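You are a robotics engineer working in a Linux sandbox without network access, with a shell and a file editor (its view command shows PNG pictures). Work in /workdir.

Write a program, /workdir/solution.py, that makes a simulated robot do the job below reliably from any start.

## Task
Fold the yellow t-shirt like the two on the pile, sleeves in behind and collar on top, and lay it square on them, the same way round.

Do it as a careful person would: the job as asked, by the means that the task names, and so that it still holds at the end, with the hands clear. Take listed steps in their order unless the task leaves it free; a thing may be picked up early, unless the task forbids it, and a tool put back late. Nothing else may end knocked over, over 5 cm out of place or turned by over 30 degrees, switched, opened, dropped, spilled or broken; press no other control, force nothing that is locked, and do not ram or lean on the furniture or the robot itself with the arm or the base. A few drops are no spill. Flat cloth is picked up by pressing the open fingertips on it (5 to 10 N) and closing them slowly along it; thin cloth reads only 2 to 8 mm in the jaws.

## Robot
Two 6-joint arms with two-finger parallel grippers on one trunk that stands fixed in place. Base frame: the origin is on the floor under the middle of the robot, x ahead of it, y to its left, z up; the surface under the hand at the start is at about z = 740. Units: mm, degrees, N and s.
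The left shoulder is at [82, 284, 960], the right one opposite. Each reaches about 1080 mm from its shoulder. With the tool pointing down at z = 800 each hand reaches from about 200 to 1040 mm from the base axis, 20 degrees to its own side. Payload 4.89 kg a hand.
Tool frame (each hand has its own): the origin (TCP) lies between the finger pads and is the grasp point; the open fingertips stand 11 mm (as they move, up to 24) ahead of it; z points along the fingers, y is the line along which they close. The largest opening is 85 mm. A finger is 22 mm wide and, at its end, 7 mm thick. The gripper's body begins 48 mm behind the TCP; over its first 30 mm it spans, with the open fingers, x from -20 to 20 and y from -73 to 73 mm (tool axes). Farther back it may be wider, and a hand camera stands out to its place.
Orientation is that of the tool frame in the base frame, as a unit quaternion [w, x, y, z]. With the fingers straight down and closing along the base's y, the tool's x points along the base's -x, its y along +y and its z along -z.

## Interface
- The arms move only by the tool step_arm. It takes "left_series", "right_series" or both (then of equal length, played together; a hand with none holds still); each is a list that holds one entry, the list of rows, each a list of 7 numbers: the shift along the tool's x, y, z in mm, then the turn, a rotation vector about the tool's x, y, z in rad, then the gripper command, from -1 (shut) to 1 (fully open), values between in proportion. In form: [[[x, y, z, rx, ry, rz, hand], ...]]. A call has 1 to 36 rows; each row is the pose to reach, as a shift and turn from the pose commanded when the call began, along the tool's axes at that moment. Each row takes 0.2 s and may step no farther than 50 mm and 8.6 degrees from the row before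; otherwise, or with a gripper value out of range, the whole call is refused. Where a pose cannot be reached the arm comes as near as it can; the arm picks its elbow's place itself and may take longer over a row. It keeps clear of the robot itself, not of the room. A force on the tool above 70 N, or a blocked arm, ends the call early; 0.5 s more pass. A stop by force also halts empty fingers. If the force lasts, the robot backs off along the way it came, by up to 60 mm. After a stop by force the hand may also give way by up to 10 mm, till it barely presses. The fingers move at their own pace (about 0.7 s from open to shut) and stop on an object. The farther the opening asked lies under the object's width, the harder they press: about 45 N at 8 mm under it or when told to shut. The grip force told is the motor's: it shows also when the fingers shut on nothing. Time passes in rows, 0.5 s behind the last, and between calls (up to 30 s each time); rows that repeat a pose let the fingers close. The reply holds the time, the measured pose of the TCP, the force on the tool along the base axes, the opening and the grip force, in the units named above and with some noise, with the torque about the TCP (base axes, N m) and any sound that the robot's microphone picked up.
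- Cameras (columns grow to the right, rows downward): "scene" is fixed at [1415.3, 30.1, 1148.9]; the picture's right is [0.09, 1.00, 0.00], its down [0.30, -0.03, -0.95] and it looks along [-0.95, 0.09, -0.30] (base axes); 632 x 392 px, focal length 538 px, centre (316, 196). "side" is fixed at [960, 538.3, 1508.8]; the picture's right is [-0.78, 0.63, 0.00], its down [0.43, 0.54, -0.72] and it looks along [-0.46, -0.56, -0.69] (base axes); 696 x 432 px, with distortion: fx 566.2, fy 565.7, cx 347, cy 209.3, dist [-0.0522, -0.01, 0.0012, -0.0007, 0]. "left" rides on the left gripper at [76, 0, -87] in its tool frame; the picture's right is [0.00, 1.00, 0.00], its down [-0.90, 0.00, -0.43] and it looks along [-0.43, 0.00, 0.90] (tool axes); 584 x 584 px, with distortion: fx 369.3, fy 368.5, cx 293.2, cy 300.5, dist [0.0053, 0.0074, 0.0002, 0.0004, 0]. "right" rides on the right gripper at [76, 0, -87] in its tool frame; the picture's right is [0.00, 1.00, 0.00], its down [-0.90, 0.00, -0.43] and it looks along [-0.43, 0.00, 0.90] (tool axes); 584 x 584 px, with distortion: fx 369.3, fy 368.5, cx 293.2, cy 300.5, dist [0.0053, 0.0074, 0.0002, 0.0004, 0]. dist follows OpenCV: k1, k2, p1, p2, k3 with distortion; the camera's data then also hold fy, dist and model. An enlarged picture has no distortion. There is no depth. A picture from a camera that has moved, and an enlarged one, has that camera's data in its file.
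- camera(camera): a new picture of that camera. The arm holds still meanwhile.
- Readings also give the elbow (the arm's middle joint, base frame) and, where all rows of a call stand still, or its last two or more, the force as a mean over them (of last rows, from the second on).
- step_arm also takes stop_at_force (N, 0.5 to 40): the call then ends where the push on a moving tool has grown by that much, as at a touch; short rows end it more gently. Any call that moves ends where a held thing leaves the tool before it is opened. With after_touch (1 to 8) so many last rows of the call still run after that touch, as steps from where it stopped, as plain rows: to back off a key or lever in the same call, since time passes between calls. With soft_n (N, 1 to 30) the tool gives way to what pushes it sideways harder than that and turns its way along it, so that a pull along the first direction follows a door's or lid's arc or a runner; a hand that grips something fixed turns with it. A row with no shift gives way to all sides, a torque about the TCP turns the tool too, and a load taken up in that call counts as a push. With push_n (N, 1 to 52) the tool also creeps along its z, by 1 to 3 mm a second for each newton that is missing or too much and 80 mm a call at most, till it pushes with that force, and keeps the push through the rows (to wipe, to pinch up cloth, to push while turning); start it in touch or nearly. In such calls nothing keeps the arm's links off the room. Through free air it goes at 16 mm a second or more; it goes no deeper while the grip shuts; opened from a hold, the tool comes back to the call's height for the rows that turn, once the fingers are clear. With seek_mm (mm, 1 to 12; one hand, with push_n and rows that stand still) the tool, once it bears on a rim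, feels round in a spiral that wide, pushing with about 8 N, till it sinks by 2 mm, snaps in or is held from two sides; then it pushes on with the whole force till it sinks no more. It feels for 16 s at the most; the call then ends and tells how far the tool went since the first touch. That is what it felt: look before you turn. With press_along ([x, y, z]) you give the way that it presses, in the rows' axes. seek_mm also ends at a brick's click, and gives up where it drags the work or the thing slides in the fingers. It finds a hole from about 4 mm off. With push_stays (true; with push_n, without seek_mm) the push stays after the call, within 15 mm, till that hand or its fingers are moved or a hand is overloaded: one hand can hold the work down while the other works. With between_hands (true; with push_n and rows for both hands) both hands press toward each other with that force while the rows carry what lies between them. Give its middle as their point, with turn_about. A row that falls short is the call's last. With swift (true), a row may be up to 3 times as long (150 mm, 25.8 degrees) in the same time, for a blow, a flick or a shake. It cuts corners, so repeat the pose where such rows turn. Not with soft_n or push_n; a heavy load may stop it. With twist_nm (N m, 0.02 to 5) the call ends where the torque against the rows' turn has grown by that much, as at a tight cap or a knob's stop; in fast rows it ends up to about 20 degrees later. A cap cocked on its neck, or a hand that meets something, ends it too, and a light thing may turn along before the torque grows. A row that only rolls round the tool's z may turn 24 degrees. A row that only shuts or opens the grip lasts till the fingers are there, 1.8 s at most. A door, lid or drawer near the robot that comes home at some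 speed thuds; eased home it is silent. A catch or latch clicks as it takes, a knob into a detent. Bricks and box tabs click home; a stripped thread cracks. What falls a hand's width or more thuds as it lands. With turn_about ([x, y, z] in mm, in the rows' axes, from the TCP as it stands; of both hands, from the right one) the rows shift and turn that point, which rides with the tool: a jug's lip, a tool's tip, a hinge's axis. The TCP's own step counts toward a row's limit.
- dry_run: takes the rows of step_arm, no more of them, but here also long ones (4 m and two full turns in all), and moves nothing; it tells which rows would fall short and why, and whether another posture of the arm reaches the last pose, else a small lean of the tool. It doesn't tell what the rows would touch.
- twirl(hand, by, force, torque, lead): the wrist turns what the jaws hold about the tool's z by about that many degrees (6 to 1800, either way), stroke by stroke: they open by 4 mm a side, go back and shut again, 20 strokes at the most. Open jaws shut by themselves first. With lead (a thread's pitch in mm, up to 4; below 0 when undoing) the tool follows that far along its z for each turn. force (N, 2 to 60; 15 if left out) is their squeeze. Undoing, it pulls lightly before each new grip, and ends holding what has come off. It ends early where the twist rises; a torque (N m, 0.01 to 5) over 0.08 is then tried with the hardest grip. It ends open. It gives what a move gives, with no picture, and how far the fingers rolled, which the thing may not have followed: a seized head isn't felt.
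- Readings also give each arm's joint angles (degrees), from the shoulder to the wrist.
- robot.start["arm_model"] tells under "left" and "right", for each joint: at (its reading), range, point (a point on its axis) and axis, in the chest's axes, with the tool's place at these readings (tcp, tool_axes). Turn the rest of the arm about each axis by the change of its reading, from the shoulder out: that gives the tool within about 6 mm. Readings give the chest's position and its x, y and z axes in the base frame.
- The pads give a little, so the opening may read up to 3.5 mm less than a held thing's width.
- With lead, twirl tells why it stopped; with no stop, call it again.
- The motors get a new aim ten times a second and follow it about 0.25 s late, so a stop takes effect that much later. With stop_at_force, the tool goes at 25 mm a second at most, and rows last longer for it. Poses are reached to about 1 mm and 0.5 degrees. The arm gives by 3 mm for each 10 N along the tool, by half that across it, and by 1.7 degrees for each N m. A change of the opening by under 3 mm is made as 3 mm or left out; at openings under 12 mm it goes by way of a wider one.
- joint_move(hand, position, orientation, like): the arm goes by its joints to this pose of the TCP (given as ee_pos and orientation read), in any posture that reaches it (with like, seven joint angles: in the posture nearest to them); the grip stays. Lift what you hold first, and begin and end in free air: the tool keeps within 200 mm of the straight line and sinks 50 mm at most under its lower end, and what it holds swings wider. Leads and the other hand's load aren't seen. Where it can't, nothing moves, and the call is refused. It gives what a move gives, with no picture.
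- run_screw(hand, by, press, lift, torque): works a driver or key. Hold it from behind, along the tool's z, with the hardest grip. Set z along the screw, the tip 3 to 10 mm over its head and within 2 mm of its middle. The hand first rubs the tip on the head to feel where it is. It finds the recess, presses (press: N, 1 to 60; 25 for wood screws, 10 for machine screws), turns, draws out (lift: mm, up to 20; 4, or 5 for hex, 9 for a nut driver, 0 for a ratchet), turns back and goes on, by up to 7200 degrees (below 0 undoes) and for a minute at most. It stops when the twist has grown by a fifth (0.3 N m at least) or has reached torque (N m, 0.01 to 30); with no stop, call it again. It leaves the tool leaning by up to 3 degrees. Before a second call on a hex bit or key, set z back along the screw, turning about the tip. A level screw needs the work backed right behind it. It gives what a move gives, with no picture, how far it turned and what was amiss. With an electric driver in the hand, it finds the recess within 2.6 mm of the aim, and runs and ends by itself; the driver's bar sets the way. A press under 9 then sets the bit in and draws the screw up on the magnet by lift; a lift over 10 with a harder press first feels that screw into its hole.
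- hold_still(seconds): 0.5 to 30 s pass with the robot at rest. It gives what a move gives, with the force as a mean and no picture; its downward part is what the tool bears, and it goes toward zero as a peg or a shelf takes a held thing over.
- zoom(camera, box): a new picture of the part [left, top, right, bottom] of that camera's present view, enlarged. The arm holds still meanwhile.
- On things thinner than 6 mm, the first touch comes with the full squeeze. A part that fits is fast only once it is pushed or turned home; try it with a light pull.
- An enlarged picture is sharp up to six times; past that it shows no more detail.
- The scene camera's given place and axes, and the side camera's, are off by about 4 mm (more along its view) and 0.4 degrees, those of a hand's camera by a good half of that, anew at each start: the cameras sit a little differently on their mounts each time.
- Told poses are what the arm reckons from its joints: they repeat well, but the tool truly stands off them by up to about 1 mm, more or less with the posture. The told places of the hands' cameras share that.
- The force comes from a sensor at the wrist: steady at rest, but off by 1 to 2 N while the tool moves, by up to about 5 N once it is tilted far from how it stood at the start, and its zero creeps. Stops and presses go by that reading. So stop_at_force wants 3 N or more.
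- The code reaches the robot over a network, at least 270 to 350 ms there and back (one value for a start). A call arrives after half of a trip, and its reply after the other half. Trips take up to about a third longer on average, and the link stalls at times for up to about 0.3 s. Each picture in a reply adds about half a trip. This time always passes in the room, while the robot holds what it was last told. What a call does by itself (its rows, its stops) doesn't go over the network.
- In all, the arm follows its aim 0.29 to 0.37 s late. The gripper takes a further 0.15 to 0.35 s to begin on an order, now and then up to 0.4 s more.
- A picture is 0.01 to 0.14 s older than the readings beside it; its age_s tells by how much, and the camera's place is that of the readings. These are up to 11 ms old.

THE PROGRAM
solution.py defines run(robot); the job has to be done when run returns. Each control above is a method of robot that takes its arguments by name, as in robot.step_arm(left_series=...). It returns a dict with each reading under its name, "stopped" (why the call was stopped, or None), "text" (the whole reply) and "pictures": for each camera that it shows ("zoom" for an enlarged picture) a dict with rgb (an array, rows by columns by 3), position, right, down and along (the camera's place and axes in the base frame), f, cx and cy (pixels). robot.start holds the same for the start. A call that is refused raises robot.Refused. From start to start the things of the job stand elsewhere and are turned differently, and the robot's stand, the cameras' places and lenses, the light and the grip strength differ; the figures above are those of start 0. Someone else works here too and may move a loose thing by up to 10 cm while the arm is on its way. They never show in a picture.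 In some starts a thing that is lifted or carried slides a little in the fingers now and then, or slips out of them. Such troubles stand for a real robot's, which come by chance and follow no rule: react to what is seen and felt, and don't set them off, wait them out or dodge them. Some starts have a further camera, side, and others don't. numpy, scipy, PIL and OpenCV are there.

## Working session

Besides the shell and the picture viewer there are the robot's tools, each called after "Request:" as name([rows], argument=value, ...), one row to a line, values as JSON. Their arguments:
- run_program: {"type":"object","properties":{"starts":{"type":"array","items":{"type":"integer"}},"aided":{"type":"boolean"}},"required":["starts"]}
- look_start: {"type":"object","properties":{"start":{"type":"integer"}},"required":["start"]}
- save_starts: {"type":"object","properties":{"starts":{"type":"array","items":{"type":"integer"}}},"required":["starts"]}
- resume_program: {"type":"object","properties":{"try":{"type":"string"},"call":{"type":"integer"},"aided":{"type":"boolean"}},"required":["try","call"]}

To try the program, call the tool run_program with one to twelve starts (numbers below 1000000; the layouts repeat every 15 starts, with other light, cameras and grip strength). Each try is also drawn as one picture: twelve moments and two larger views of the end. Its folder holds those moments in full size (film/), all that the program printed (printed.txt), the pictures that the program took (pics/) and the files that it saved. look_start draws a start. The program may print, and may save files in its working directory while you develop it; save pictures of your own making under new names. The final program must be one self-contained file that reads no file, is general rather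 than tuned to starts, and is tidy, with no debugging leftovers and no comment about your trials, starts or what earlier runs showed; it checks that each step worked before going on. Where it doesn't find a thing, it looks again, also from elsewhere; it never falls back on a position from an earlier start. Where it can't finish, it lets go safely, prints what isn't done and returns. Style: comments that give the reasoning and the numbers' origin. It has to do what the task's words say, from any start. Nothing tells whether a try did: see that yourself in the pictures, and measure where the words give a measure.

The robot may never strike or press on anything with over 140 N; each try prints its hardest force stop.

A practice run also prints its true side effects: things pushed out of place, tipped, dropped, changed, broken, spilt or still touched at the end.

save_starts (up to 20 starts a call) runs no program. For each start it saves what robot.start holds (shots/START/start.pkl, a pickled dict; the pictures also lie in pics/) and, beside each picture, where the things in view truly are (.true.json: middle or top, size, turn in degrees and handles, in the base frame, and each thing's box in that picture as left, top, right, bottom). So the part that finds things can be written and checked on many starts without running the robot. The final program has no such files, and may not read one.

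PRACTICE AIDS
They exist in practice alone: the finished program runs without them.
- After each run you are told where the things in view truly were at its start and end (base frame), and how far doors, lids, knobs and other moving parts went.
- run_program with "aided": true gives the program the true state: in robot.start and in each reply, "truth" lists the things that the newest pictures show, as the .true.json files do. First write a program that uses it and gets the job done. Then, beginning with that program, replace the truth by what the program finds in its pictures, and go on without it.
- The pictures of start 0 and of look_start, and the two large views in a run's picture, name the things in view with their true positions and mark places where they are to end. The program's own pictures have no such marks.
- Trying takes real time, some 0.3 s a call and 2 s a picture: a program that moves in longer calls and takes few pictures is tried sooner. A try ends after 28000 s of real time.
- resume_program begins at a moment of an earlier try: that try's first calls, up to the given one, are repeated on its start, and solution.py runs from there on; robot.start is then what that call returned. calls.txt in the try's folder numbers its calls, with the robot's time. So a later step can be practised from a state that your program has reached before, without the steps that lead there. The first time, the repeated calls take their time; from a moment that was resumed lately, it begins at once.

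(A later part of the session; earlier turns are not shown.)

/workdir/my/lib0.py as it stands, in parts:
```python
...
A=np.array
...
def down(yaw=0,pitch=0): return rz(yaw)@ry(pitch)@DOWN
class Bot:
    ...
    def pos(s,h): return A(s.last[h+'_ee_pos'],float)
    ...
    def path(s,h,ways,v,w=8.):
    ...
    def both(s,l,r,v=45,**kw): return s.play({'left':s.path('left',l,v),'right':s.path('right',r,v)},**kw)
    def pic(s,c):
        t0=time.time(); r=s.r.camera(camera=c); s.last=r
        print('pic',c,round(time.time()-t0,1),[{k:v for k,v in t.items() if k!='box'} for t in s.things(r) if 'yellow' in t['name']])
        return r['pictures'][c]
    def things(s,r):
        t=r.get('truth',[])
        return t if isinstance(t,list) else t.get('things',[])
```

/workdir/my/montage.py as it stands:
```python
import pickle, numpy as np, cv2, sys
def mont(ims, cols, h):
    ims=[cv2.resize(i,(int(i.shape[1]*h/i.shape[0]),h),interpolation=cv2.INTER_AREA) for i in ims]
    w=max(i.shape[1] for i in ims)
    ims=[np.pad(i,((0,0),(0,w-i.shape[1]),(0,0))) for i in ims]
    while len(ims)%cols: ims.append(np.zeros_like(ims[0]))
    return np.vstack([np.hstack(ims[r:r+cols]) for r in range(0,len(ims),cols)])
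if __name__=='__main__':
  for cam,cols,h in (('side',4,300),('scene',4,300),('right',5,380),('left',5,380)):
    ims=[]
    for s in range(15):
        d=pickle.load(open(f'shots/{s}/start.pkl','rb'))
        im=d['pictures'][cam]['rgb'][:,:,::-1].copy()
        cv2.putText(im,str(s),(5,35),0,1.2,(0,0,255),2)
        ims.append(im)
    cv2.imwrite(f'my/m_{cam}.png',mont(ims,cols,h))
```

View /workdir/my/v.png

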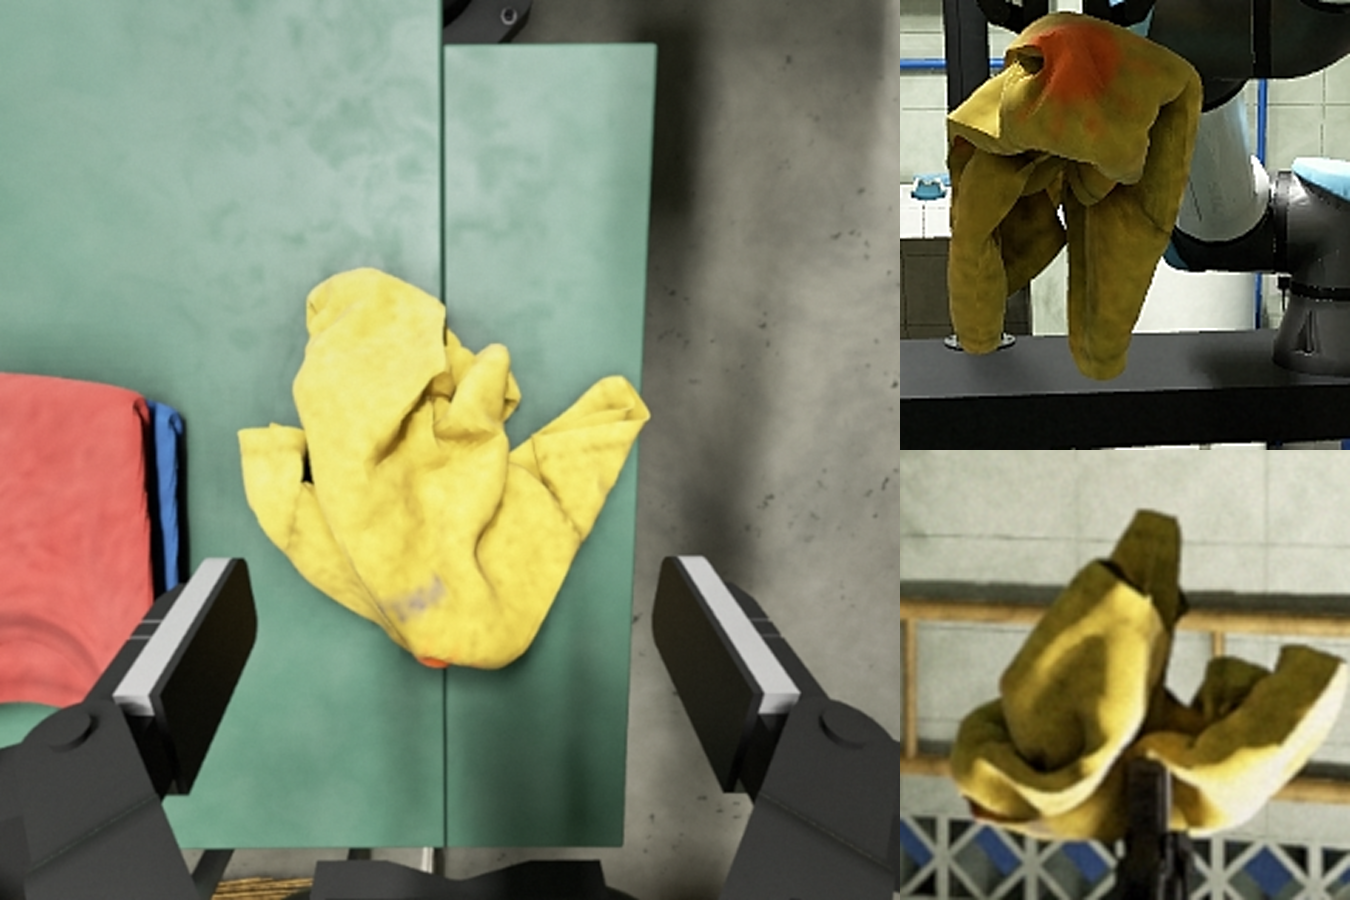

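```bash
cd /workdir; cat > my/e2.py <<'E'
def yel(b,r):
    return [t for t in b.things(r) if 'yellow' in t['name']][0]
def run(robot):
    print('wall',time.time())
    b=Bot(robot)
    y=yel(b,robot.start)
    oc=A(y['own_corners']); c=A(y['centre']); neck=A(y['neck'])
    s=sorted([oc[2],oc[3]],key=lambda p:-p[1])
    far=c+(c-(s[0]+s[1])/2)*3
    tg={}
    for h,p in zip(('left','right'),s):
        d=(far-p)[:2]; d/=np.linalg.norm(d)
        q=p[:2]+d*22
        yaw=np.degrees(np.arctan2(d[1],d[0]))
        tg[h]=(q,yaw); print(h,q,yaw)
    W=lambda h,z:(A([*tg[h][0],z]),down(np.clip(tg[h][1],-40,40)))
    b.both([W('left',900),W('left',790)],[W('right',900),W('right',790)])
    b.pic('left');b.pic('right')
    b.both([W('left',754)],[W('right',754)],v=20)
    cl=[(None,None,g) for g in np.linspace(.8,-1,7)]+[(None,None,-1)]*2
    b.both(cl,cl,push_n=7)
    print(b.last['text'])
    m=(tg['left'][0]+tg['right'][0])/2
    my=-200
    L=lambda x,w,z:(A([x,my+w/2,z]),down(0))
    R=lambda x,w,z:(A([x,my-w/2,z]),down(0))
    up=lambda h:(b.pos(h)+A([0,0,280]),None)
    b.both([up('left'),L(560,300,1200),L(560,440,1200)],[up('right'),R(560,300,1200),R(560,440,1200)],v=48)
    b.pic('scene');b.pic('side')
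    b.both([L(560,560,1200)],[R(560,560,1200)],v=10,stop_at_force=4)
    b.pic('scene');b.pic('side')
    print('wall',time.time())
E
cat my/lib0.py my/e2.py > solution.py
```

```text
(no output)
```

Request:
run_program(starts=[0,2,10], aided=true)

```text
start 0: the program ran to its end; ended at 25 s after 11 calls; force stops 0; side effects: child tee is still touched; picture: runs/003_start0/film.png
truly, at the start (base frame, mm): yellow t-shirt middle [801.0, 66.0, 762.0], its own corners (two of the hem, then the upper outer ends) [[767.0, 85.0, 742.0], [749.0, 69.0, 742.0], [782.0, -23.0, 741.0], [730.0, 183.0, 743.0]], the middle of its top edge [817.0, 114.0, 741.0], 27% lying open; folded red t-shirt middle [839.0, -186.0, 771.0], turned -93.0 degrees; folded blue t-shirt middle [849.0, -187.0, 750.0], turned -96.0 degrees
truly, at the end (base frame, mm): yellow t-shirt middle [567.0, -269.0, 1141.0], its own corners (two of the hem, then the upper outer ends) [[573.0, -273.0, 1028.0], [537.0, -383.0, 1004.0], [543.0, -396.0, 1176.0], [547.0, -1.0, 1182.0]], the middle of its top edge [587.0, -226.0, 1098.0], 18% lying open
bout the tool's z of: [140.0, -200.0]
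right joints allow a turn about the tool's z of: [170.0, -170.0]
chest position: [-0.5, 0.1, 960.1]
chest axes: [[1.0, 0.0, 0.0003], [0.0, 1.0, 0.0], [-0.0003, 0.0, 1.0]]
  t=21.7 real=56.0 left [ 558.4    6.6 1198.1] want [ 560.   20. 1200.] F=[-1.6, -47.0, -1.5] w=6.3 stop=None pics=[]
  t=21.7 real=56.0 right [ 556.4 -401.7 1199.6] want [ 560. -420. 1200.] F=[0.6, 47.0, 0.1] w=6.3 stop=None pics=[]
pic scene 5.4 [{'name': 'yellow t-shirt', 'centre': [568.0, -270.0, 1143.0], 'corners': [[498.0, -440.0, 1077.0], [598.0, -408.0, 1171.0], [577.0, 1.0, 1183.0], [544.0, 8.0, 1189.0]], 'top_z': 1220.0, 'own_corners': [[566.0, -270.0, 1031.0], [536.0, -393.0, 1004.0], [544.0, -401.0, 1176.0], [549.0, 5.0, 1182.0]], 'lies_open': 0.19, 'neck': [590.0, -227.0, 1103.0]}]
pic side 7.8 [{'name': 'yellow t-shirt', 'centre': [569.0, -270.0, 1143.0], 'corners': [[498.0, -430.0, 1074.0], [598.0, -408.0, 1171.0], [577.0, 1.0, 1183.0], [544.0, 8.0, 1189.0]], 'top_z': 1220.0, 'own_corners': [[574.0, -273.0, 1033.0], [537.0, -386.0, 1005.0], [544.0, -401.0, 1176.0], [549.0, 5.0, 1182.0]], 'lies_open': 0.19, 'neck': [593.0, -226.0, 1103.0]}]
  t=24.2 real=34.1 left [5.5570e+02 8.0000e-01 1.1984e+03] want [ 560.   80. 1200.] F=[-0.8, -30.9, -0.8] w=3.6 stop=stopped in row 2 (left hand): the force on the tool changed by as much as was asked; the commanded pose now lies on the row's line, as far along as the tool got pics=[]
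  t=24.2 real=34.1 right [ 555.5 -397.  1199.3] want [ 560. -480. 1200.] F=[-0.2, 31.2, 0.0] w=5.9 stop=stopped in row 2 (left hand): the force on the tool changed by as much as was asked; the commanded pose now lies on the row's line, as far along as the tool got pics=[]
pic scene 5.7 [{'name': 'yellow t-shirt', 'centre': [567.0, -269.0, 1141.0], 'corners': [[498.0, -432.0, 1075.0], [597.0, -404.0, 1171.0], [574.0, -2.0, 1187.0], [538.0, 0.0, 1191.0]], 'top_z': 1220.0, 'own_corners': [[574.0, -273.0, 1028.0], [537.0, -382.0, 1004.0], [543.0, -396.0, 1176.0], [547.0, -1.0, 1182.0]], 'lies_open': 0.18, 'neck': [588.0, -225.0, 1098.0]}]
pic side 9.3 [{'name': 'yellow t-shirt', 'centre': [567.0, -269.0, 1141.0], 'corners': [[499.0, -432.0, 1075.0], [597.0, -404.0, 1171.0], [574.0, -2.0, 1187.0], [538.0, 0.0, 1191.0]], 'top_z': 1220.0, 'own_corners': [[573.0, -273.0, 1028.0], [538.0, -382.0, 1004.0], [543.0, -396.0, 1176.0], [547.0, -1.0, 1182.0]], 'lies_open': 0.18, 'neck': [586.0, -226.0, 1098.0]}]
wall 1798336292.3837595

start 2: the program ran to its end; ended at 28 s after 11 calls; force stops 0; side effects: child tee is still touched; picture: runs/003_start2/film.png
truly, at the start (base frame, mm): yellow t-shirt middle [703.0, -82.0, 762.0], its own corners (two of the hem, then the upper outer ends) [[664.0, -74.0, 742.0], [652.0, -95.0, 741.0], [710.0, -173.0, 741.0], [601.0, 9.0, 743.0]], the middle of its top edge [704.0, -32.0, 741.0], 27% lying open; folded red t-shirt middle [740.0, -361.0, 771.0], turned -90.0 degrees; folded blue t-shirt middle [750.0, -358.0, 750.0], turned -92.0 degrees
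truly, at the end (base frame, mm): yellow t-shirt middle [573.0, -245.0, 1123.0], its own corners (two of the hem, then the upper outer ends) [[577.0, -126.0, 925.0], [598.0, -413.0, 961.0], [544.0, -422.0, 1173.0], [560.0, 25.0, 1183.0]], the middle of its top edge [578.0, -218.0, 1118.0], 12% lying open
w a turn about the tool's z of: [180.0, -170.0]
right joints allow a turn about the tool's z of: [190.0, -150.0]
chest position: [-0.3, 0.2, 959.9]
chest axes: [[1.0, 0.0, 0.0003], [0.0, 1.0, -0.0001], [-0.0003, 0.0001, 1.0]]
  t=24.8 real=75.2 left [ 562.4   20.6 1197.1] want [ 560.   20. 1200.] F=[-0.3, -5.6, 0.2] w=2.8 stop=None pics=[]
  t=24.8 real=75.2 right [ 559.  -417.5 1197.5] want [ 560. -420. 1200.] F=[0.4, 6.1, -0.5] w=4.8 stop=None pics=[]
pic scene 4.9 [{'name': 'yellow t-shirt', 'centre': [575.0, -244.0, 1120.0], 'corners': [[526.0, -432.0, 1198.0], [610.0, -409.0, 962.0], [580.0, 22.0, 1177.0], [555.0, 20.0, 1188.0]], 'top_z': 1217.0, 'own_corners': [[588.0, -128.0, 920.0], [600.0, -415.0, 960.0], [544.0, -417.0, 1173.0], [561.0, 20.0, 1182.0]], 'lies_open': 0.12, 'neck': [580.0, -219.0, 1112.0]}]
pic side 6.3 [{'name': 'yellow t-shirt', 'centre': [573.0, -244.0, 1120.0], 'corners': [[526.0, -432.0, 1198.0], [604.0, -408.0, 961.0], [580.0, 21.0, 1177.0], [555.0, 20.0, 1188.0]], 'top_z': 1217.0, 'own_corners': [[575.0, -127.0, 920.0], [595.0, -414.0, 960.0], [544.0, -417.0, 1173.0], [561.0, 20.0, 1182.0]], 'lies_open': 0.12, 'neck': [579.0, -219.0, 1112.0]}]
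  t=27.3 real=16.8 left [ 561.4   25.4 1198.2] want [ 560.   80. 1200.] F=[-0.3, -8.0, -0.4] w=2.8 stop=stopped in row 2 (left hand): the force on the tool changed by as much as was asked; the commanded pose now lies on the row's line, as far along as the tool got pics=[]
  t=27.3 real=16.8 right [ 559.4 -422.2 1197.8] want [ 560. -480. 1200.] F=[-0.2, 7.6, -0.8] w=4.8 stop=stopped in row 2 (left hand): the force on the tool changed by as much as was asked; the commanded pose now lies on the row's line, as far along as the tool got pics=[]
pic scene 5.6 [{'name': 'yellow t-shirt', 'centre': [574.0, -245.0, 1123.0], 'corners': [[527.0, -437.0, 1198.0], [588.0, -424.0, 1176.0], [580.0, 26.0, 1177.0], [555.0, 25.0, 1188.0]], 'top_z': 1217.0, 'own_corners': [[578.0, -126.0, 925.0], [598.0, -413.0, 961.0], [544.0, -422.0, 1173.0], [560.0, 25.0, 1183.0]], 'lies_open': 0.12, 'neck': [578.0, -218.0, 1118.0]}]
pic side 6.1 [{'name': 'yellow t-shirt', 'centre': [573.0, -245.0, 1123.0], 'corners': [[527.0, -437.0, 1198.0], [588.0, -424.0, 1176.0], [580.0, 26.0, 1177.0], [555.0, 25.0, 1188.0]], 'top_z': 1217.0, 'own_corners': [[577.0, -126.0, 925.0], [597.0, -413.0, 961.0], [544.0, -422.0, 1173.0], [560.0, 25.0, 1183.0]], 'lies_open': 0.12, 'neck': [578.0, -218.0, 1118.0]}]
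wall 1798336325.3961434

start 10: the program ran to its end; ended at 27 s after 11 calls; force stops 0; side effects: child tee is still touched; picture: runs/003_start10/film.png
truly, at the start (base frame, mm): yellow t-shirt middle [743.0, 20.0, 766.0], its own corners (two of the hem, then the upper outer ends) [[707.0, 34.0, 742.0], [694.0, 14.0, 742.0], [750.0, -66.0, 741.0], [648.0, 110.0, 741.0]], the middle of its top edge [748.0, 75.0, 741.0], 24% lying open; folded red t-shirt middle [766.0, -286.0, 771.0], turned -95.0 degrees; folded blue t-shirt middle [776.0, -287.0, 750.0], turned -97.0 degrees
truly, at the end (base frame, mm): yellow t-shirt middle [578.0, -234.0, 1130.0], its own corners (two of the hem, then the upper outer ends) [[587.0, -114.0, 936.0], [604.0, -394.0, 968.0], [541.0, -417.0, 1172.0], [543.0, 19.0, 1174.0]], the middle of its top edge [594.0, -209.0, 1121.0], 14% lying open
 allow a turn about the tool's z of: [160.0, -180.0]
right joints allow a turn about the tool's z of: [190.0, -160.0]
chest position: [-0.3, 0.1, 960.1]
chest axes: [[1.0, 0.0, 0.0004], [0.0, 1.0, 0.0], [-0.0004, 0.0, 1.0]]
  t=23.6 real=76.7 left [ 562.    16.7 1196.8] want [ 560.   20. 1200.] F=[0.1, -11.0, -0.8] w=3.6 stop=None pics=[]
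  t=23.6 real=76.7 right [ 557.4 -414.4 1199.1] want [ 560. -420. 1200.] F=[0.3, 10.9, -0.1] w=6.4 stop=None pics=[]
pic scene 4.1 [{'name': 'yellow t-shirt', 'centre': [574.0, -235.0, 1130.0], 'corners': [[537.0, 19.0, 1189.0], [523.0, -427.0, 1200.0], [589.0, -413.0, 1167.0], [586.0, 15.0, 1192.0]], 'top_z': 1219.0, 'own_corners': [[539.0, -123.0, 938.0], [565.0, -399.0, 971.0], [541.0, -414.0, 1172.0], [544.0, 16.0, 1174.0]], 'lies_open': 0.18, 'neck': [594.0, -210.0, 1119.0]}]
pic side 6.4 [{'name': 'yellow t-shirt', 'centre': [583.0, -235.0, 1130.0], 'corners': [[537.0, 19.0, 1189.0], [523.0, -427.0, 1200.0], [631.0, -394.0, 977.0], [586.0, 16.0, 1192.0]], 'top_z': 1219.0, 'own_corners': [[612.0, -118.0, 936.0], [621.0, -400.0, 973.0], [541.0, -414.0, 1172.0], [544.0, 16.0, 1174.0]], 'lies_open': 0.16, 'neck': [597.0, -210.0, 1120.0]}]
  t=26.2 real=18.8 left [ 561.2   20.2 1197. ] want [ 560.   80. 1200.] F=[-0.3, -12.6, -0.8] w=4.0 stop=stopped in row 2 (left hand): the force on the tool changed by as much as was asked; the commanded pose now lies on the row's line, as far along as the tool got pics=[]
  t=26.2 real=18.8 right [ 557.2 -417.5 1199.4] want [ 560. -480. 1200.] F=[0.7, 12.0, -0.9] w=6.0 stop=stopped in row 2 (left hand): the force on the tool changed by as much as was asked; the commanded pose now lies on the row's line, as far along as the tool got pics=[]
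pic scene 3.8 [{'name': 'yellow t-shirt', 'centre': [578.0, -234.0, 1130.0], 'corners': [[537.0, 22.0, 1189.0], [524.0, -429.0, 1202.0], [614.0, -389.0, 972.0], [587.0, 18.0, 1192.0]], 'top_z': 1219.0, 'own_corners': [[591.0, -115.0, 937.0], [605.0, -394.0, 968.0], [541.0, -417.0, 1173.0], [543.0, 19.0, 1174.0]], 'lies_open': 0.14, 'neck': [594.0, -209.0, 1121.0]}]
pic side 9.4 [{'name': 'yellow t-shirt', 'centre': [577.0, -234.0, 1130.0], 'corners': [[537.0, 22.0, 1189.0], [524.0, -429.0, 1202.0], [613.0, -389.0, 971.0], [587.0, 18.0, 1192.0]], 'top_z': 1219.0, 'own_corners': [[582.0, -114.0, 936.0], [603.0, -394.0, 968.0], [541.0, -417.0, 1172.0], [543.0, 19.0, 1174.0]], 'lies_open': 0.13, 'neck': [594.0, -209.0, 1121.0]}]
wall 1798336337.0587778
```

```bash
cd /workdir; for d in runs/00[3-9]*; do echo == $d; grep -v -E '^(left_|right_|chest|left j|right j|t:)' $d/printed.txt | cut -c1-420; done
```

```text
== runs/003_start0
wall 1798335954.4266937
left [747.41570446 169.55778151] -37.66256346673045
right [803.04185479 -16.57813523] 16.971916914347652
  t=3.1 real=6.5 left [748.  169.8 789.9] want [747.4 169.6 790. ] F=[0.2, -0.3, -0.2] w=85.1 stop=None pics=[]
  t=3.1 real=6.5 right [803.1 -17.1 789.9] want [803.  -16.6 790. ] F=[-0.2, -0.8, -0.4] w=85.1 stop=None pics=[]
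pic left 3.5 [{'name': 'yellow t-shirt', 'centre': [801.0, 66.0, 761.0], 'corners': [[665.0, 12.0, 742.0], [828.0, -33.0, 745.0], [911.0, 106.0, 760.0], [747.0, 209.0, 746.0]], 'top_z': 804.0, 'own_corners': [[767.0, 85.0, 742.0], [749.0, 69.0, 741.0], [782.0, -23.0, 741.0], [730.0, 183.0, 743.0]], 'lies_open': 0.27, 'neck': [817.0, 114.0, 741.0]}]
pic right 4.8 [{'name': 'yellow t-shirt', 'centre': [801.0, 66.0, 761.0], 'corners': [[665.0, 12.0, 742.0], [828.0, -33.0, 745.0], [911.0, 106.0, 761.0], [747.0, 209.0, 746.0]], 'top_z': 804.0, 'own_corners': [[767.0, 85.0, 742.0], [749.0, 69.0, 741.0], [782.0, -23.0, 741.0], [730.0, 183.0, 743.0]], 'lies_open': 0.27, 'neck': [817.0, 114.0, 741.0]}]
  t=5.5 real=26.7 left [747.7 169.6 754.2] want [747.4 169.6 754. ] F=[-0.2, 0.0, 0.0] w=85.1 stop=None pics=[]
  t=5.5 real=26.7 right [803.1 -16.3 757.3] want [803.  -16.6 754. ] F=[-3.0, -0.7, 6.9] w=86.5 stop=None pics=[]
  t=17.1 real=178.2 left [748.3 170.  765.2] want [747.4 169.6 754. ] F=[1.3, 0.3, 6.2] w=4.3 stop=None pics=[]
  t=17.1 real=178.2 right [803.5 -17.2 769.1] want [803.  -16.6 754. ] F=[0.6, -1.7, 7.6] w=5.6 stop=None pics=[]
  t=21.7 real=56.0 left [ 558.4    6.6 1198.1] want [ 560.   20. 1200.] F=[-1.6, -47.0, -1.5] w=6.3 stop=None pics=[]
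  t=21.7 real=56.0 right [ 556.4 -401.7 1199.6] want [ 560. -420. 1200.] F=[0.6, 47.0, 0.1] w=6.3 stop=None pics=[]
pic scene 5.4 [{'name': 'yellow t-shirt', 'centre': [568.0, -270.0, 1143.0], 'corners': [[498.0, -440.0, 1077.0], [598.0, -408.0, 1171.0], [577.0, 1.0, 1183.0], [544.0, 8.0, 1189.0]], 'top_z': 1220.0, 'own_corners': [[566.0, -270.0, 1031.0], [536.0, -393.0, 1004.0], [544.0, -401.0, 1176.0], [549.0, 5.0, 1182.0]], 'lies_open': 0.19, 'neck': [590.0, -227.0, 1103.0]}]
pic side 7.8 [{'name': 'yellow t-shirt', 'centre': [569.0, -270.0, 1143.0], 'corners': [[498.0, -430.0, 1074.0], [598.0, -408.0, 1171.0], [577.0, 1.0, 1183.0], [544.0, 8.0, 1189.0]], 'top_z': 1220.0, 'own_corners': [[574.0, -273.0, 1033.0], [537.0, -386.0, 1005.0], [544.0, -401.0, 1176.0], [549.0, 5.0, 1182.0]], 'lies_open': 0.19, 'neck': [593.0, -226.0, 1103.0]}]
  t=24.2 real=34.1 left [5.5570e+02 8.0000e-01 1.1984e+03] want [ 560.   80. 1200.] F=[-0.8, -30.9, -0.8] w=3.6 stop=stopped in row 2 (left hand): the force on the tool changed by as much as was asked; the commanded pose now lies on the row's line, as far along as the tool got pics=[]
  t=24.2 real=34.1 right [ 555.5 -397.  1199.3] want [ 560. -480. 1200.] F=[-0.2, 31.2, 0.0] w=5.9 stop=stopped in row 2 (left hand): the force on the tool changed by as much as was asked; the commanded pose now lies on the row's line, as far along as the tool got pics=[]
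pic scene 5.7 [{'name': 'yellow t-shirt', 'centre': [567.0, -269.0, 1141.0], 'corners': [[498.0, -432.0, 1075.0], [597.0, -404.0, 1171.0], [574.0, -2.0, 1187.0], [538.0, 0.0, 1191.0]], 'top_z': 1220.0, 'own_corners': [[574.0, -273.0, 1028.0], [537.0, -382.0, 1004.0], [543.0, -396.0, 1176.0], [547.0, -1.0, 1182.0]], 'lies_open': 0.18, 'neck': [588.0, -225.0, 1098.0]}]
pic side 9.3 [{'name': 'yellow t-shirt', 'centre': [567.0, -269.0, 1141.0], 'corners': [[499.0, -432.0, 1075.0], [597.0, -404.0, 1171.0], [574.0, -2.0, 1187.0], [538.0, 0.0, 1191.0]], 'top_z': 1220.0, 'own_corners': [[573.0, -273.0, 1028.0], [538.0, -382.0, 1004.0], [543.0, -396.0, 1176.0], [547.0, -1.0, 1182.0]], 'lies_open': 0.18, 'neck': [586.0, -226.0, 1098.0]}]
wall 1798336292.3837595
== runs/003_start10
wall 1798335952.0845459
left [668.26251129 101.43083223] -22.92386591917665
right [768.52997081 -54.14081868] 32.61924307119283
  t=2.8 real=6.6 left [668.  100.7 790.1] want [668.3 101.4 790. ] F=[-0.4, 0.1, -0.3] w=85.2 stop=None pics=[]
  t=2.8 real=6.6 right [768.1 -54.  789.9] want [768.5 -54.1 790. ] F=[0.6, -0.2, 0.4] w=85.2 stop=None pics=[]
pic left 4.2 [{'name': 'yellow t-shirt', 'centre': [743.0, 20.0, 765.0], 'corners': [[628.0, -62.0, 742.0], [797.0, -63.0, 745.0], [834.0, 93.0, 772.0], [638.0, 110.0, 754.0]], 'top_z': 815.0, 'own_corners': [[707.0, 34.0, 742.0], [694.0, 14.0, 741.0], [750.0, -66.0, 741.0], [648.0, 110.0, 741.0]], 'lies_open': 0.24, 'neck': [748.0, 75.0, 742.0]}]
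pic right 5.2 [{'name': 'yellow t-shirt', 'centre': [743.0, 20.0, 765.0], 'corners': [[628.0, -62.0, 742.0], [797.0, -63.0, 745.0], [834.0, 93.0, 772.0], [638.0, 110.0, 754.0]], 'top_z': 815.0, 'own_corners': [[707.0, 34.0, 742.0], [694.0, 14.0, 741.0], [750.0, -66.0, 741.0], [648.0, 110.0, 741.0]], 'lies_open': 0.24, 'neck': [748.0, 75.0, 742.0]}]
  t=5.2 real=26.8 left [667.7 101.2 754.6] want [668.3 101.4 754. ] F=[0.1, 0.2, 1.9] w=85.2 stop=None pics=[]
  t=5.2 real=26.8 right [768.  -53.9 756.9] want [768.5 -54.1 754. ] F=[-0.9, 0.4, 7.2] w=86.8 stop=None pics=[]
  t=19.3 real=223.0 left [668.1 101.3 765. ] want [668.3 101.4 754. ] F=[-1.4, 0.6, 8.3] w=4.4 stop=None pics=[]
  t=19.3 real=223.0 right [769.2 -54.3 768.9] want [768.5 -54.1 754. ] F=[0.3, 1.2, 7.3] w=6.8 stop=None pics=[]
  t=23.6 real=76.7 left [ 562.    16.7 1196.8] want [ 560.   20. 1200.] F=[0.1, -11.0, -0.8] w=3.6 stop=None pics=[]
  t=23.6 real=76.7 right [ 557.4 -414.4 1199.1] want [ 560. -420. 1200.] F=[0.3, 10.9, -0.1] w=6.4 stop=None pics=[]
pic scene 4.1 [{'name': 'yellow t-shirt', 'centre': [574.0, -235.0, 1130.0], 'corners': [[537.0, 19.0, 1189.0], [523.0, -427.0, 1200.0], [589.0, -413.0, 1167.0], [586.0, 15.0, 1192.0]], 'top_z': 1219.0, 'own_corners': [[539.0, -123.0, 938.0], [565.0, -399.0, 971.0], [541.0, -414.0, 1172.0], [544.0, 16.0, 1174.0]], 'lies_open': 0.18, 'neck': [594.0, -210.0, 1119.0]}]
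pic side 6.4 [{'name': 'yellow t-shirt', 'centre': [583.0, -235.0, 1130.0], 'corners': [[537.0, 19.0, 1189.0], [523.0, -427.0, 1200.0], [631.0, -394.0, 977.0], [586.0, 16.0, 1192.0]], 'top_z': 1219.0, 'own_corners': [[612.0, -118.0, 936.0], [621.0, -400.0, 973.0], [541.0, -414.0, 1172.0], [544.0, 16.0, 1174.0]], 'lies_open': 0.16, 'neck': [597.0, -210.0, 1120.0]}]
  t=26.2 real=18.8 left [ 561.2   20.2 1197. ] want [ 560.   80. 1200.] F=[-0.3, -12.6, -0.8] w=4.0 stop=stopped in row 2 (left hand): the force on the tool changed by as much as was asked; the commanded pose now lies on the row's line, as far along as the tool got pics=[]
  t=26.2 real=18.8 right [ 557.2 -417.5 1199.4] want [ 560. -480. 1200.] F=[0.7, 12.0, -0.9] w=6.0 stop=stopped in row 2 (left hand): the force on the tool changed by as much as was asked; the commanded pose now lies on the row's line, as far along as the tool got pics=[]
pic scene 3.8 [{'name': 'yellow t-shirt', 'centre': [578.0, -234.0, 1130.0], 'corners': [[537.0, 22.0, 1189.0], [524.0, -429.0, 1202.0], [614.0, -389.0, 972.0], [587.0, 18.0, 1192.0]], 'top_z': 1219.0, 'own_corners': [[591.0, -115.0, 937.0], [605.0, -394.0, 968.0], [541.0, -417.0, 1173.0], [543.0, 19.0, 1174.0]], 'lies_open': 0.14, 'neck': [594.0, -209.0, 1121.0]}]
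pic side 9.4 [{'name': 'yellow t-shirt', 'centre': [577.0, -234.0, 1130.0], 'corners': [[537.0, 22.0, 1189.0], [524.0, -429.0, 1202.0], [613.0, -389.0, 971.0], [587.0, 18.0, 1192.0]], 'top_z': 1219.0, 'own_corners': [[582.0, -114.0, 936.0], [603.0, -394.0, 968.0], [541.0, -417.0, 1172.0], [543.0, 19.0, 1174.0]], 'lies_open': 0.13, 'neck': [594.0, -209.0, 1121.0]}]
wall 1798336337.0587778
== runs/003_start2
wall 1798335955.9408019
left [621.61823968   1.32613574] -20.414669648573174
right [ 728.2635281  -160.73445715] 33.88478480357857
  t=2.8 real=6.2 left [6.213e+02 7.000e-01 7.901e+02] want [621.6   1.3 790. ] F=[-0.2, 0.4, 0.4] w=85.2 stop=None pics=[]
  t=2.8 real=6.2 right [ 727.8 -160.1  790. ] want [ 728.3 -160.7  790. ] F=[-0.3, -0.5, 0.7] w=85.2 stop=None pics=[]
pic left 4.0 [{'name': 'yellow t-shirt', 'centre': [702.0, -82.0, 761.0], 'corners': [[589.0, -173.0, 742.0], [757.0, -169.0, 745.0], [796.0, -12.0, 760.0], [609.0, 39.0, 746.0]], 'top_z': 804.0, 'own_corners': [[664.0, -74.0, 742.0], [652.0, -95.0, 741.0], [710.0, -173.0, 741.0], [601.0, 9.0, 743.0]], 'lies_open': 0.27, 'neck': [704.0, -32.0, 741.0]}]
pic right 4.5 [{'name': 'yellow t-shirt', 'centre': [702.0, -82.0, 761.0], 'corners': [[589.0, -173.0, 742.0], [757.0, -169.0, 745.0], [796.0, -12.0, 761.0], [609.0, 39.0, 746.0]], 'top_z': 804.0, 'own_corners': [[664.0, -74.0, 742.0], [652.0, -95.0, 741.0], [710.0, -173.0, 741.0], [601.0, 9.0, 743.0]], 'lies_open': 0.27, 'neck': [704.0, -32.0, 741.0]}]
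  t=5.1 real=26.1 left [621.2   1.  754.7] want [621.6   1.3 754. ] F=[0.1, -0.2, 0.5] w=85.2 stop=None pics=[]
  t=5.1 real=26.1 right [ 728.8 -160.6  757.2] want [ 728.3 -160.7  754. ] F=[-2.2, 0.1, 7.3] w=86.0 stop=None pics=[]
  t=20.2 real=213.7 left [621.5   1.4 764.7] want [621.6   1.3 754. ] F=[1.0, 0.9, 7.8] w=4.4 stop=None pics=[]
  t=20.2 real=213.7 right [ 728.6 -160.7  767.9] want [ 728.3 -160.7  754. ] F=[0.4, -0.4, 6.7] w=6.8 stop=None pics=[]
  t=24.8 real=75.2 left [ 562.4   20.6 1197.1] want [ 560.   20. 1200.] F=[-0.3, -5.6, 0.2] w=2.8 stop=None pics=[]
  t=24.8 real=75.2 right [ 559.  -417.5 1197.5] want [ 560. -420. 1200.] F=[0.4, 6.1, -0.5] w=4.8 stop=None pics=[]
pic scene 4.9 [{'name': 'yellow t-shirt', 'centre': [575.0, -244.0, 1120.0], 'corners': [[526.0, -432.0, 1198.0], [610.0, -409.0, 962.0], [580.0, 22.0, 1177.0], [555.0, 20.0, 1188.0]], 'top_z': 1217.0, 'own_corners': [[588.0, -128.0, 920.0], [600.0, -415.0, 960.0], [544.0, -417.0, 1173.0], [561.0, 20.0, 1182.0]], 'lies_open': 0.12, 'neck': [580.0, -219.0, 1112.0]}]
pic side 6.3 [{'name': 'yellow t-shirt', 'centre': [573.0, -244.0, 1120.0], 'corners': [[526.0, -432.0, 1198.0], [604.0, -408.0, 961.0], [580.0, 21.0, 1177.0], [555.0, 20.0, 1188.0]], 'top_z': 1217.0, 'own_corners': [[575.0, -127.0, 920.0], [595.0, -414.0, 960.0], [544.0, -417.0, 1173.0], [561.0, 20.0, 1182.0]], 'lies_open': 0.12, 'neck': [579.0, -219.0, 1112.0]}]
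  t=27.3 real=16.8 left [ 561.4   25.4 1198.2] want [ 560.   80. 1200.] F=[-0.3, -8.0, -0.4] w=2.8 stop=stopped in row 2 (left hand): the force on the tool changed by as much as was asked; the commanded pose now lies on the row's line, as far along as the tool got pics=[]
  t=27.3 real=16.8 right [ 559.4 -422.2 1197.8] want [ 560. -480. 1200.] F=[-0.2, 7.6, -0.8] w=4.8 stop=stopped in row 2 (left hand): the force on the tool changed by as much as was asked; the commanded pose now lies on the row's line, as far along as the tool got pics=[]
pic scene 5.6 [{'name': 'yellow t-shirt', 'centre': [574.0, -245.0, 1123.0], 'corners': [[527.0, -437.0, 1198.0], [588.0, -424.0, 1176.0], [580.0, 26.0, 1177.0], [555.0, 25.0, 1188.0]], 'top_z': 1217.0, 'own_corners': [[578.0, -126.0, 925.0], [598.0, -413.0, 961.0], [544.0, -422.0, 1173.0], [560.0, 25.0, 1183.0]], 'lies_open': 0.12, 'neck': [578.0, -218.0, 1118.0]}]
pic side 6.1 [{'name': 'yellow t-shirt', 'centre': [573.0, -245.0, 1123.0], 'corners': [[527.0, -437.0, 1198.0], [588.0, -424.0, 1176.0], [580.0, 26.0, 1177.0], [555.0, 25.0, 1188.0]], 'top_z': 1217.0, 'own_corners': [[577.0, -126.0, 925.0], [597.0, -413.0, 961.0], [544.0, -422.0, 1173.0], [560.0, 25.0, 1183.0]], 'lies_open': 0.12, 'neck': [578.0, -218.0, 1118.0]}]
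wall 1798336325.3961434
```

```bash
cd /workdir; python3 -c "
import cv2,numpy as np,glob,sys
sys.path.insert(0,'my')
from montage import mont
ims=[]
for s in (0,2,10):
    f=sorted(glob.glob(f'runs/003_start{s}/pics/*.png')); print(f)
    ims+=[cv2.imread(x) for x in f[4:6]+f[-2:]]
cv2.imwrite('my/v.png',mont(ims,4,300))
"
```

```text
['runs/003_start0/pics/000_left.png', 'runs/003_start0/pics/000_right.png', 'runs/003_start0/pics/000_scene.png', 'runs/003_start0/pics/000_side.png', 'runs/003_start0/pics/002_left.png', 'runs/003_start0/pics/003_right.png', 'runs/003_start0/pics/009_scene.png', 'runs/003_start0/pics/010_side.png', 'runs/003_start0/pics/012_scene.png', 'runs/003_start0/pics/013_side.png']
['runs/003_start2/pics/000_left.png', 'runs/003_start2/pics/000_right.png', 'runs/003_start2/pics/000_scene.png', 'runs/003_start2/pics/000_side.png', 'runs/003_start2/pics/002_left.png', 'runs/003_start2/pics/003_right.png', 'runs/003_start2/pics/009_scene.png', 'runs/003_start2/pics/010_side.png', 'runs/003_start2/pics/012_scene.png', 'runs/003_start2/pics/013_side.png']
['runs/003_start10/pics/000_left.png', 'runs/003_start10/pics/000_right.png', 'runs/003_start10/pics/000_scene.png', 'runs/003_start10/pics/000_side.png', 'runs/003_start10/pics/002_left.png', 'runs/003_start10/pics/003_right.png', 'runs/003_start10/pics/009_scene.png', 'runs/003_start10/pics/010_side.png', 'runs/003_start10/pics/012_scene.png', 'runs/003_start10/pics/013_side.png']
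```

View /workdir/my/v.png

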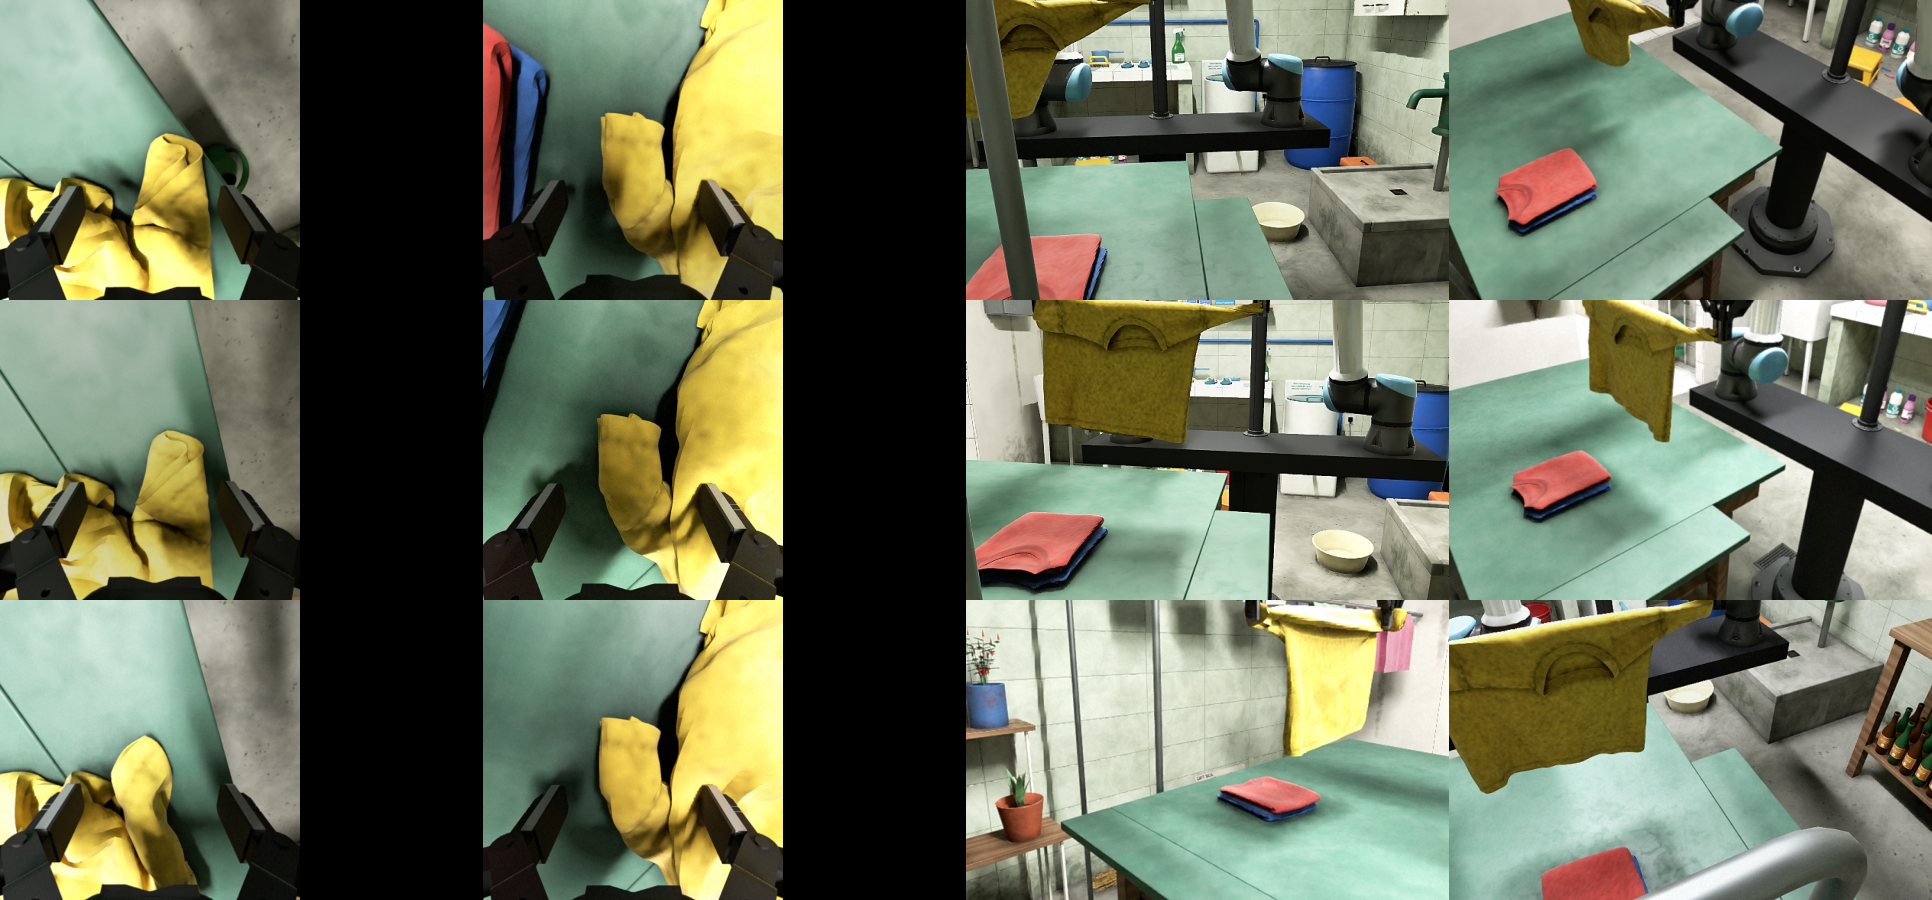

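View /workdir/runs/003_start2/film.png

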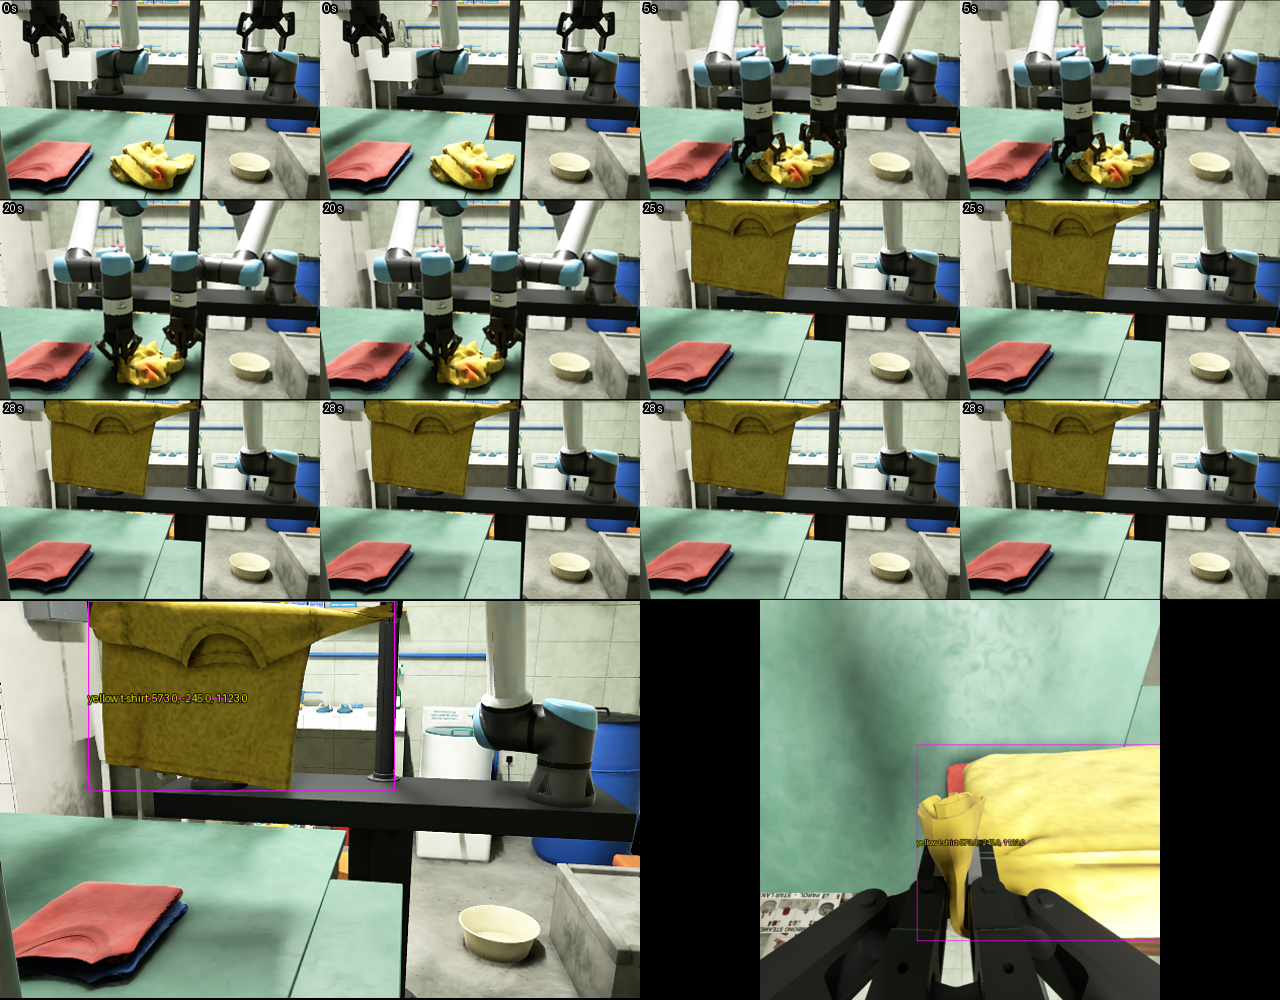

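```bash
cd /workdir; python3 -c "
import cv2,numpy as np,glob,sys,json
sys.path.insert(0,'my')
from montage import mont
ims=[cv2.imread(f'shots/6/pics/000_{c}.png') for c in ('scene','side','left','right')]
cv2.imwrite('my/v.png',mont(ims,2,520))
for c in ('scene','side'): print(open(f'shots/6/pics/000_{c}.json').read())
"
```

```text
{"position": [1091.0, 105.4, 1087.5], "right": [-0.4774, 0.8787, 0.0], "down": [0.1927, 0.1047, -0.9757], "along": [-0.8573, -0.4658, -0.2193], "f": 538.5, "cx": 316.0, "cy": 196.0, "age_s": 0.047}
{"position": [1011.9, -565.5, 1363.7], "right": [0.4364, 0.8998, 0.0], "down": [0.5201, -0.2523, -0.816], "along": [-0.7342, 0.3561, -0.5781], "f": 566.2, "cx": 347.0, "cy": 209.3, "fy": 565.7, "dist": [-0.0522, -0.01, 0.0012, -0.0007, 0], "model": "radial", "age_s": 0.024}
```

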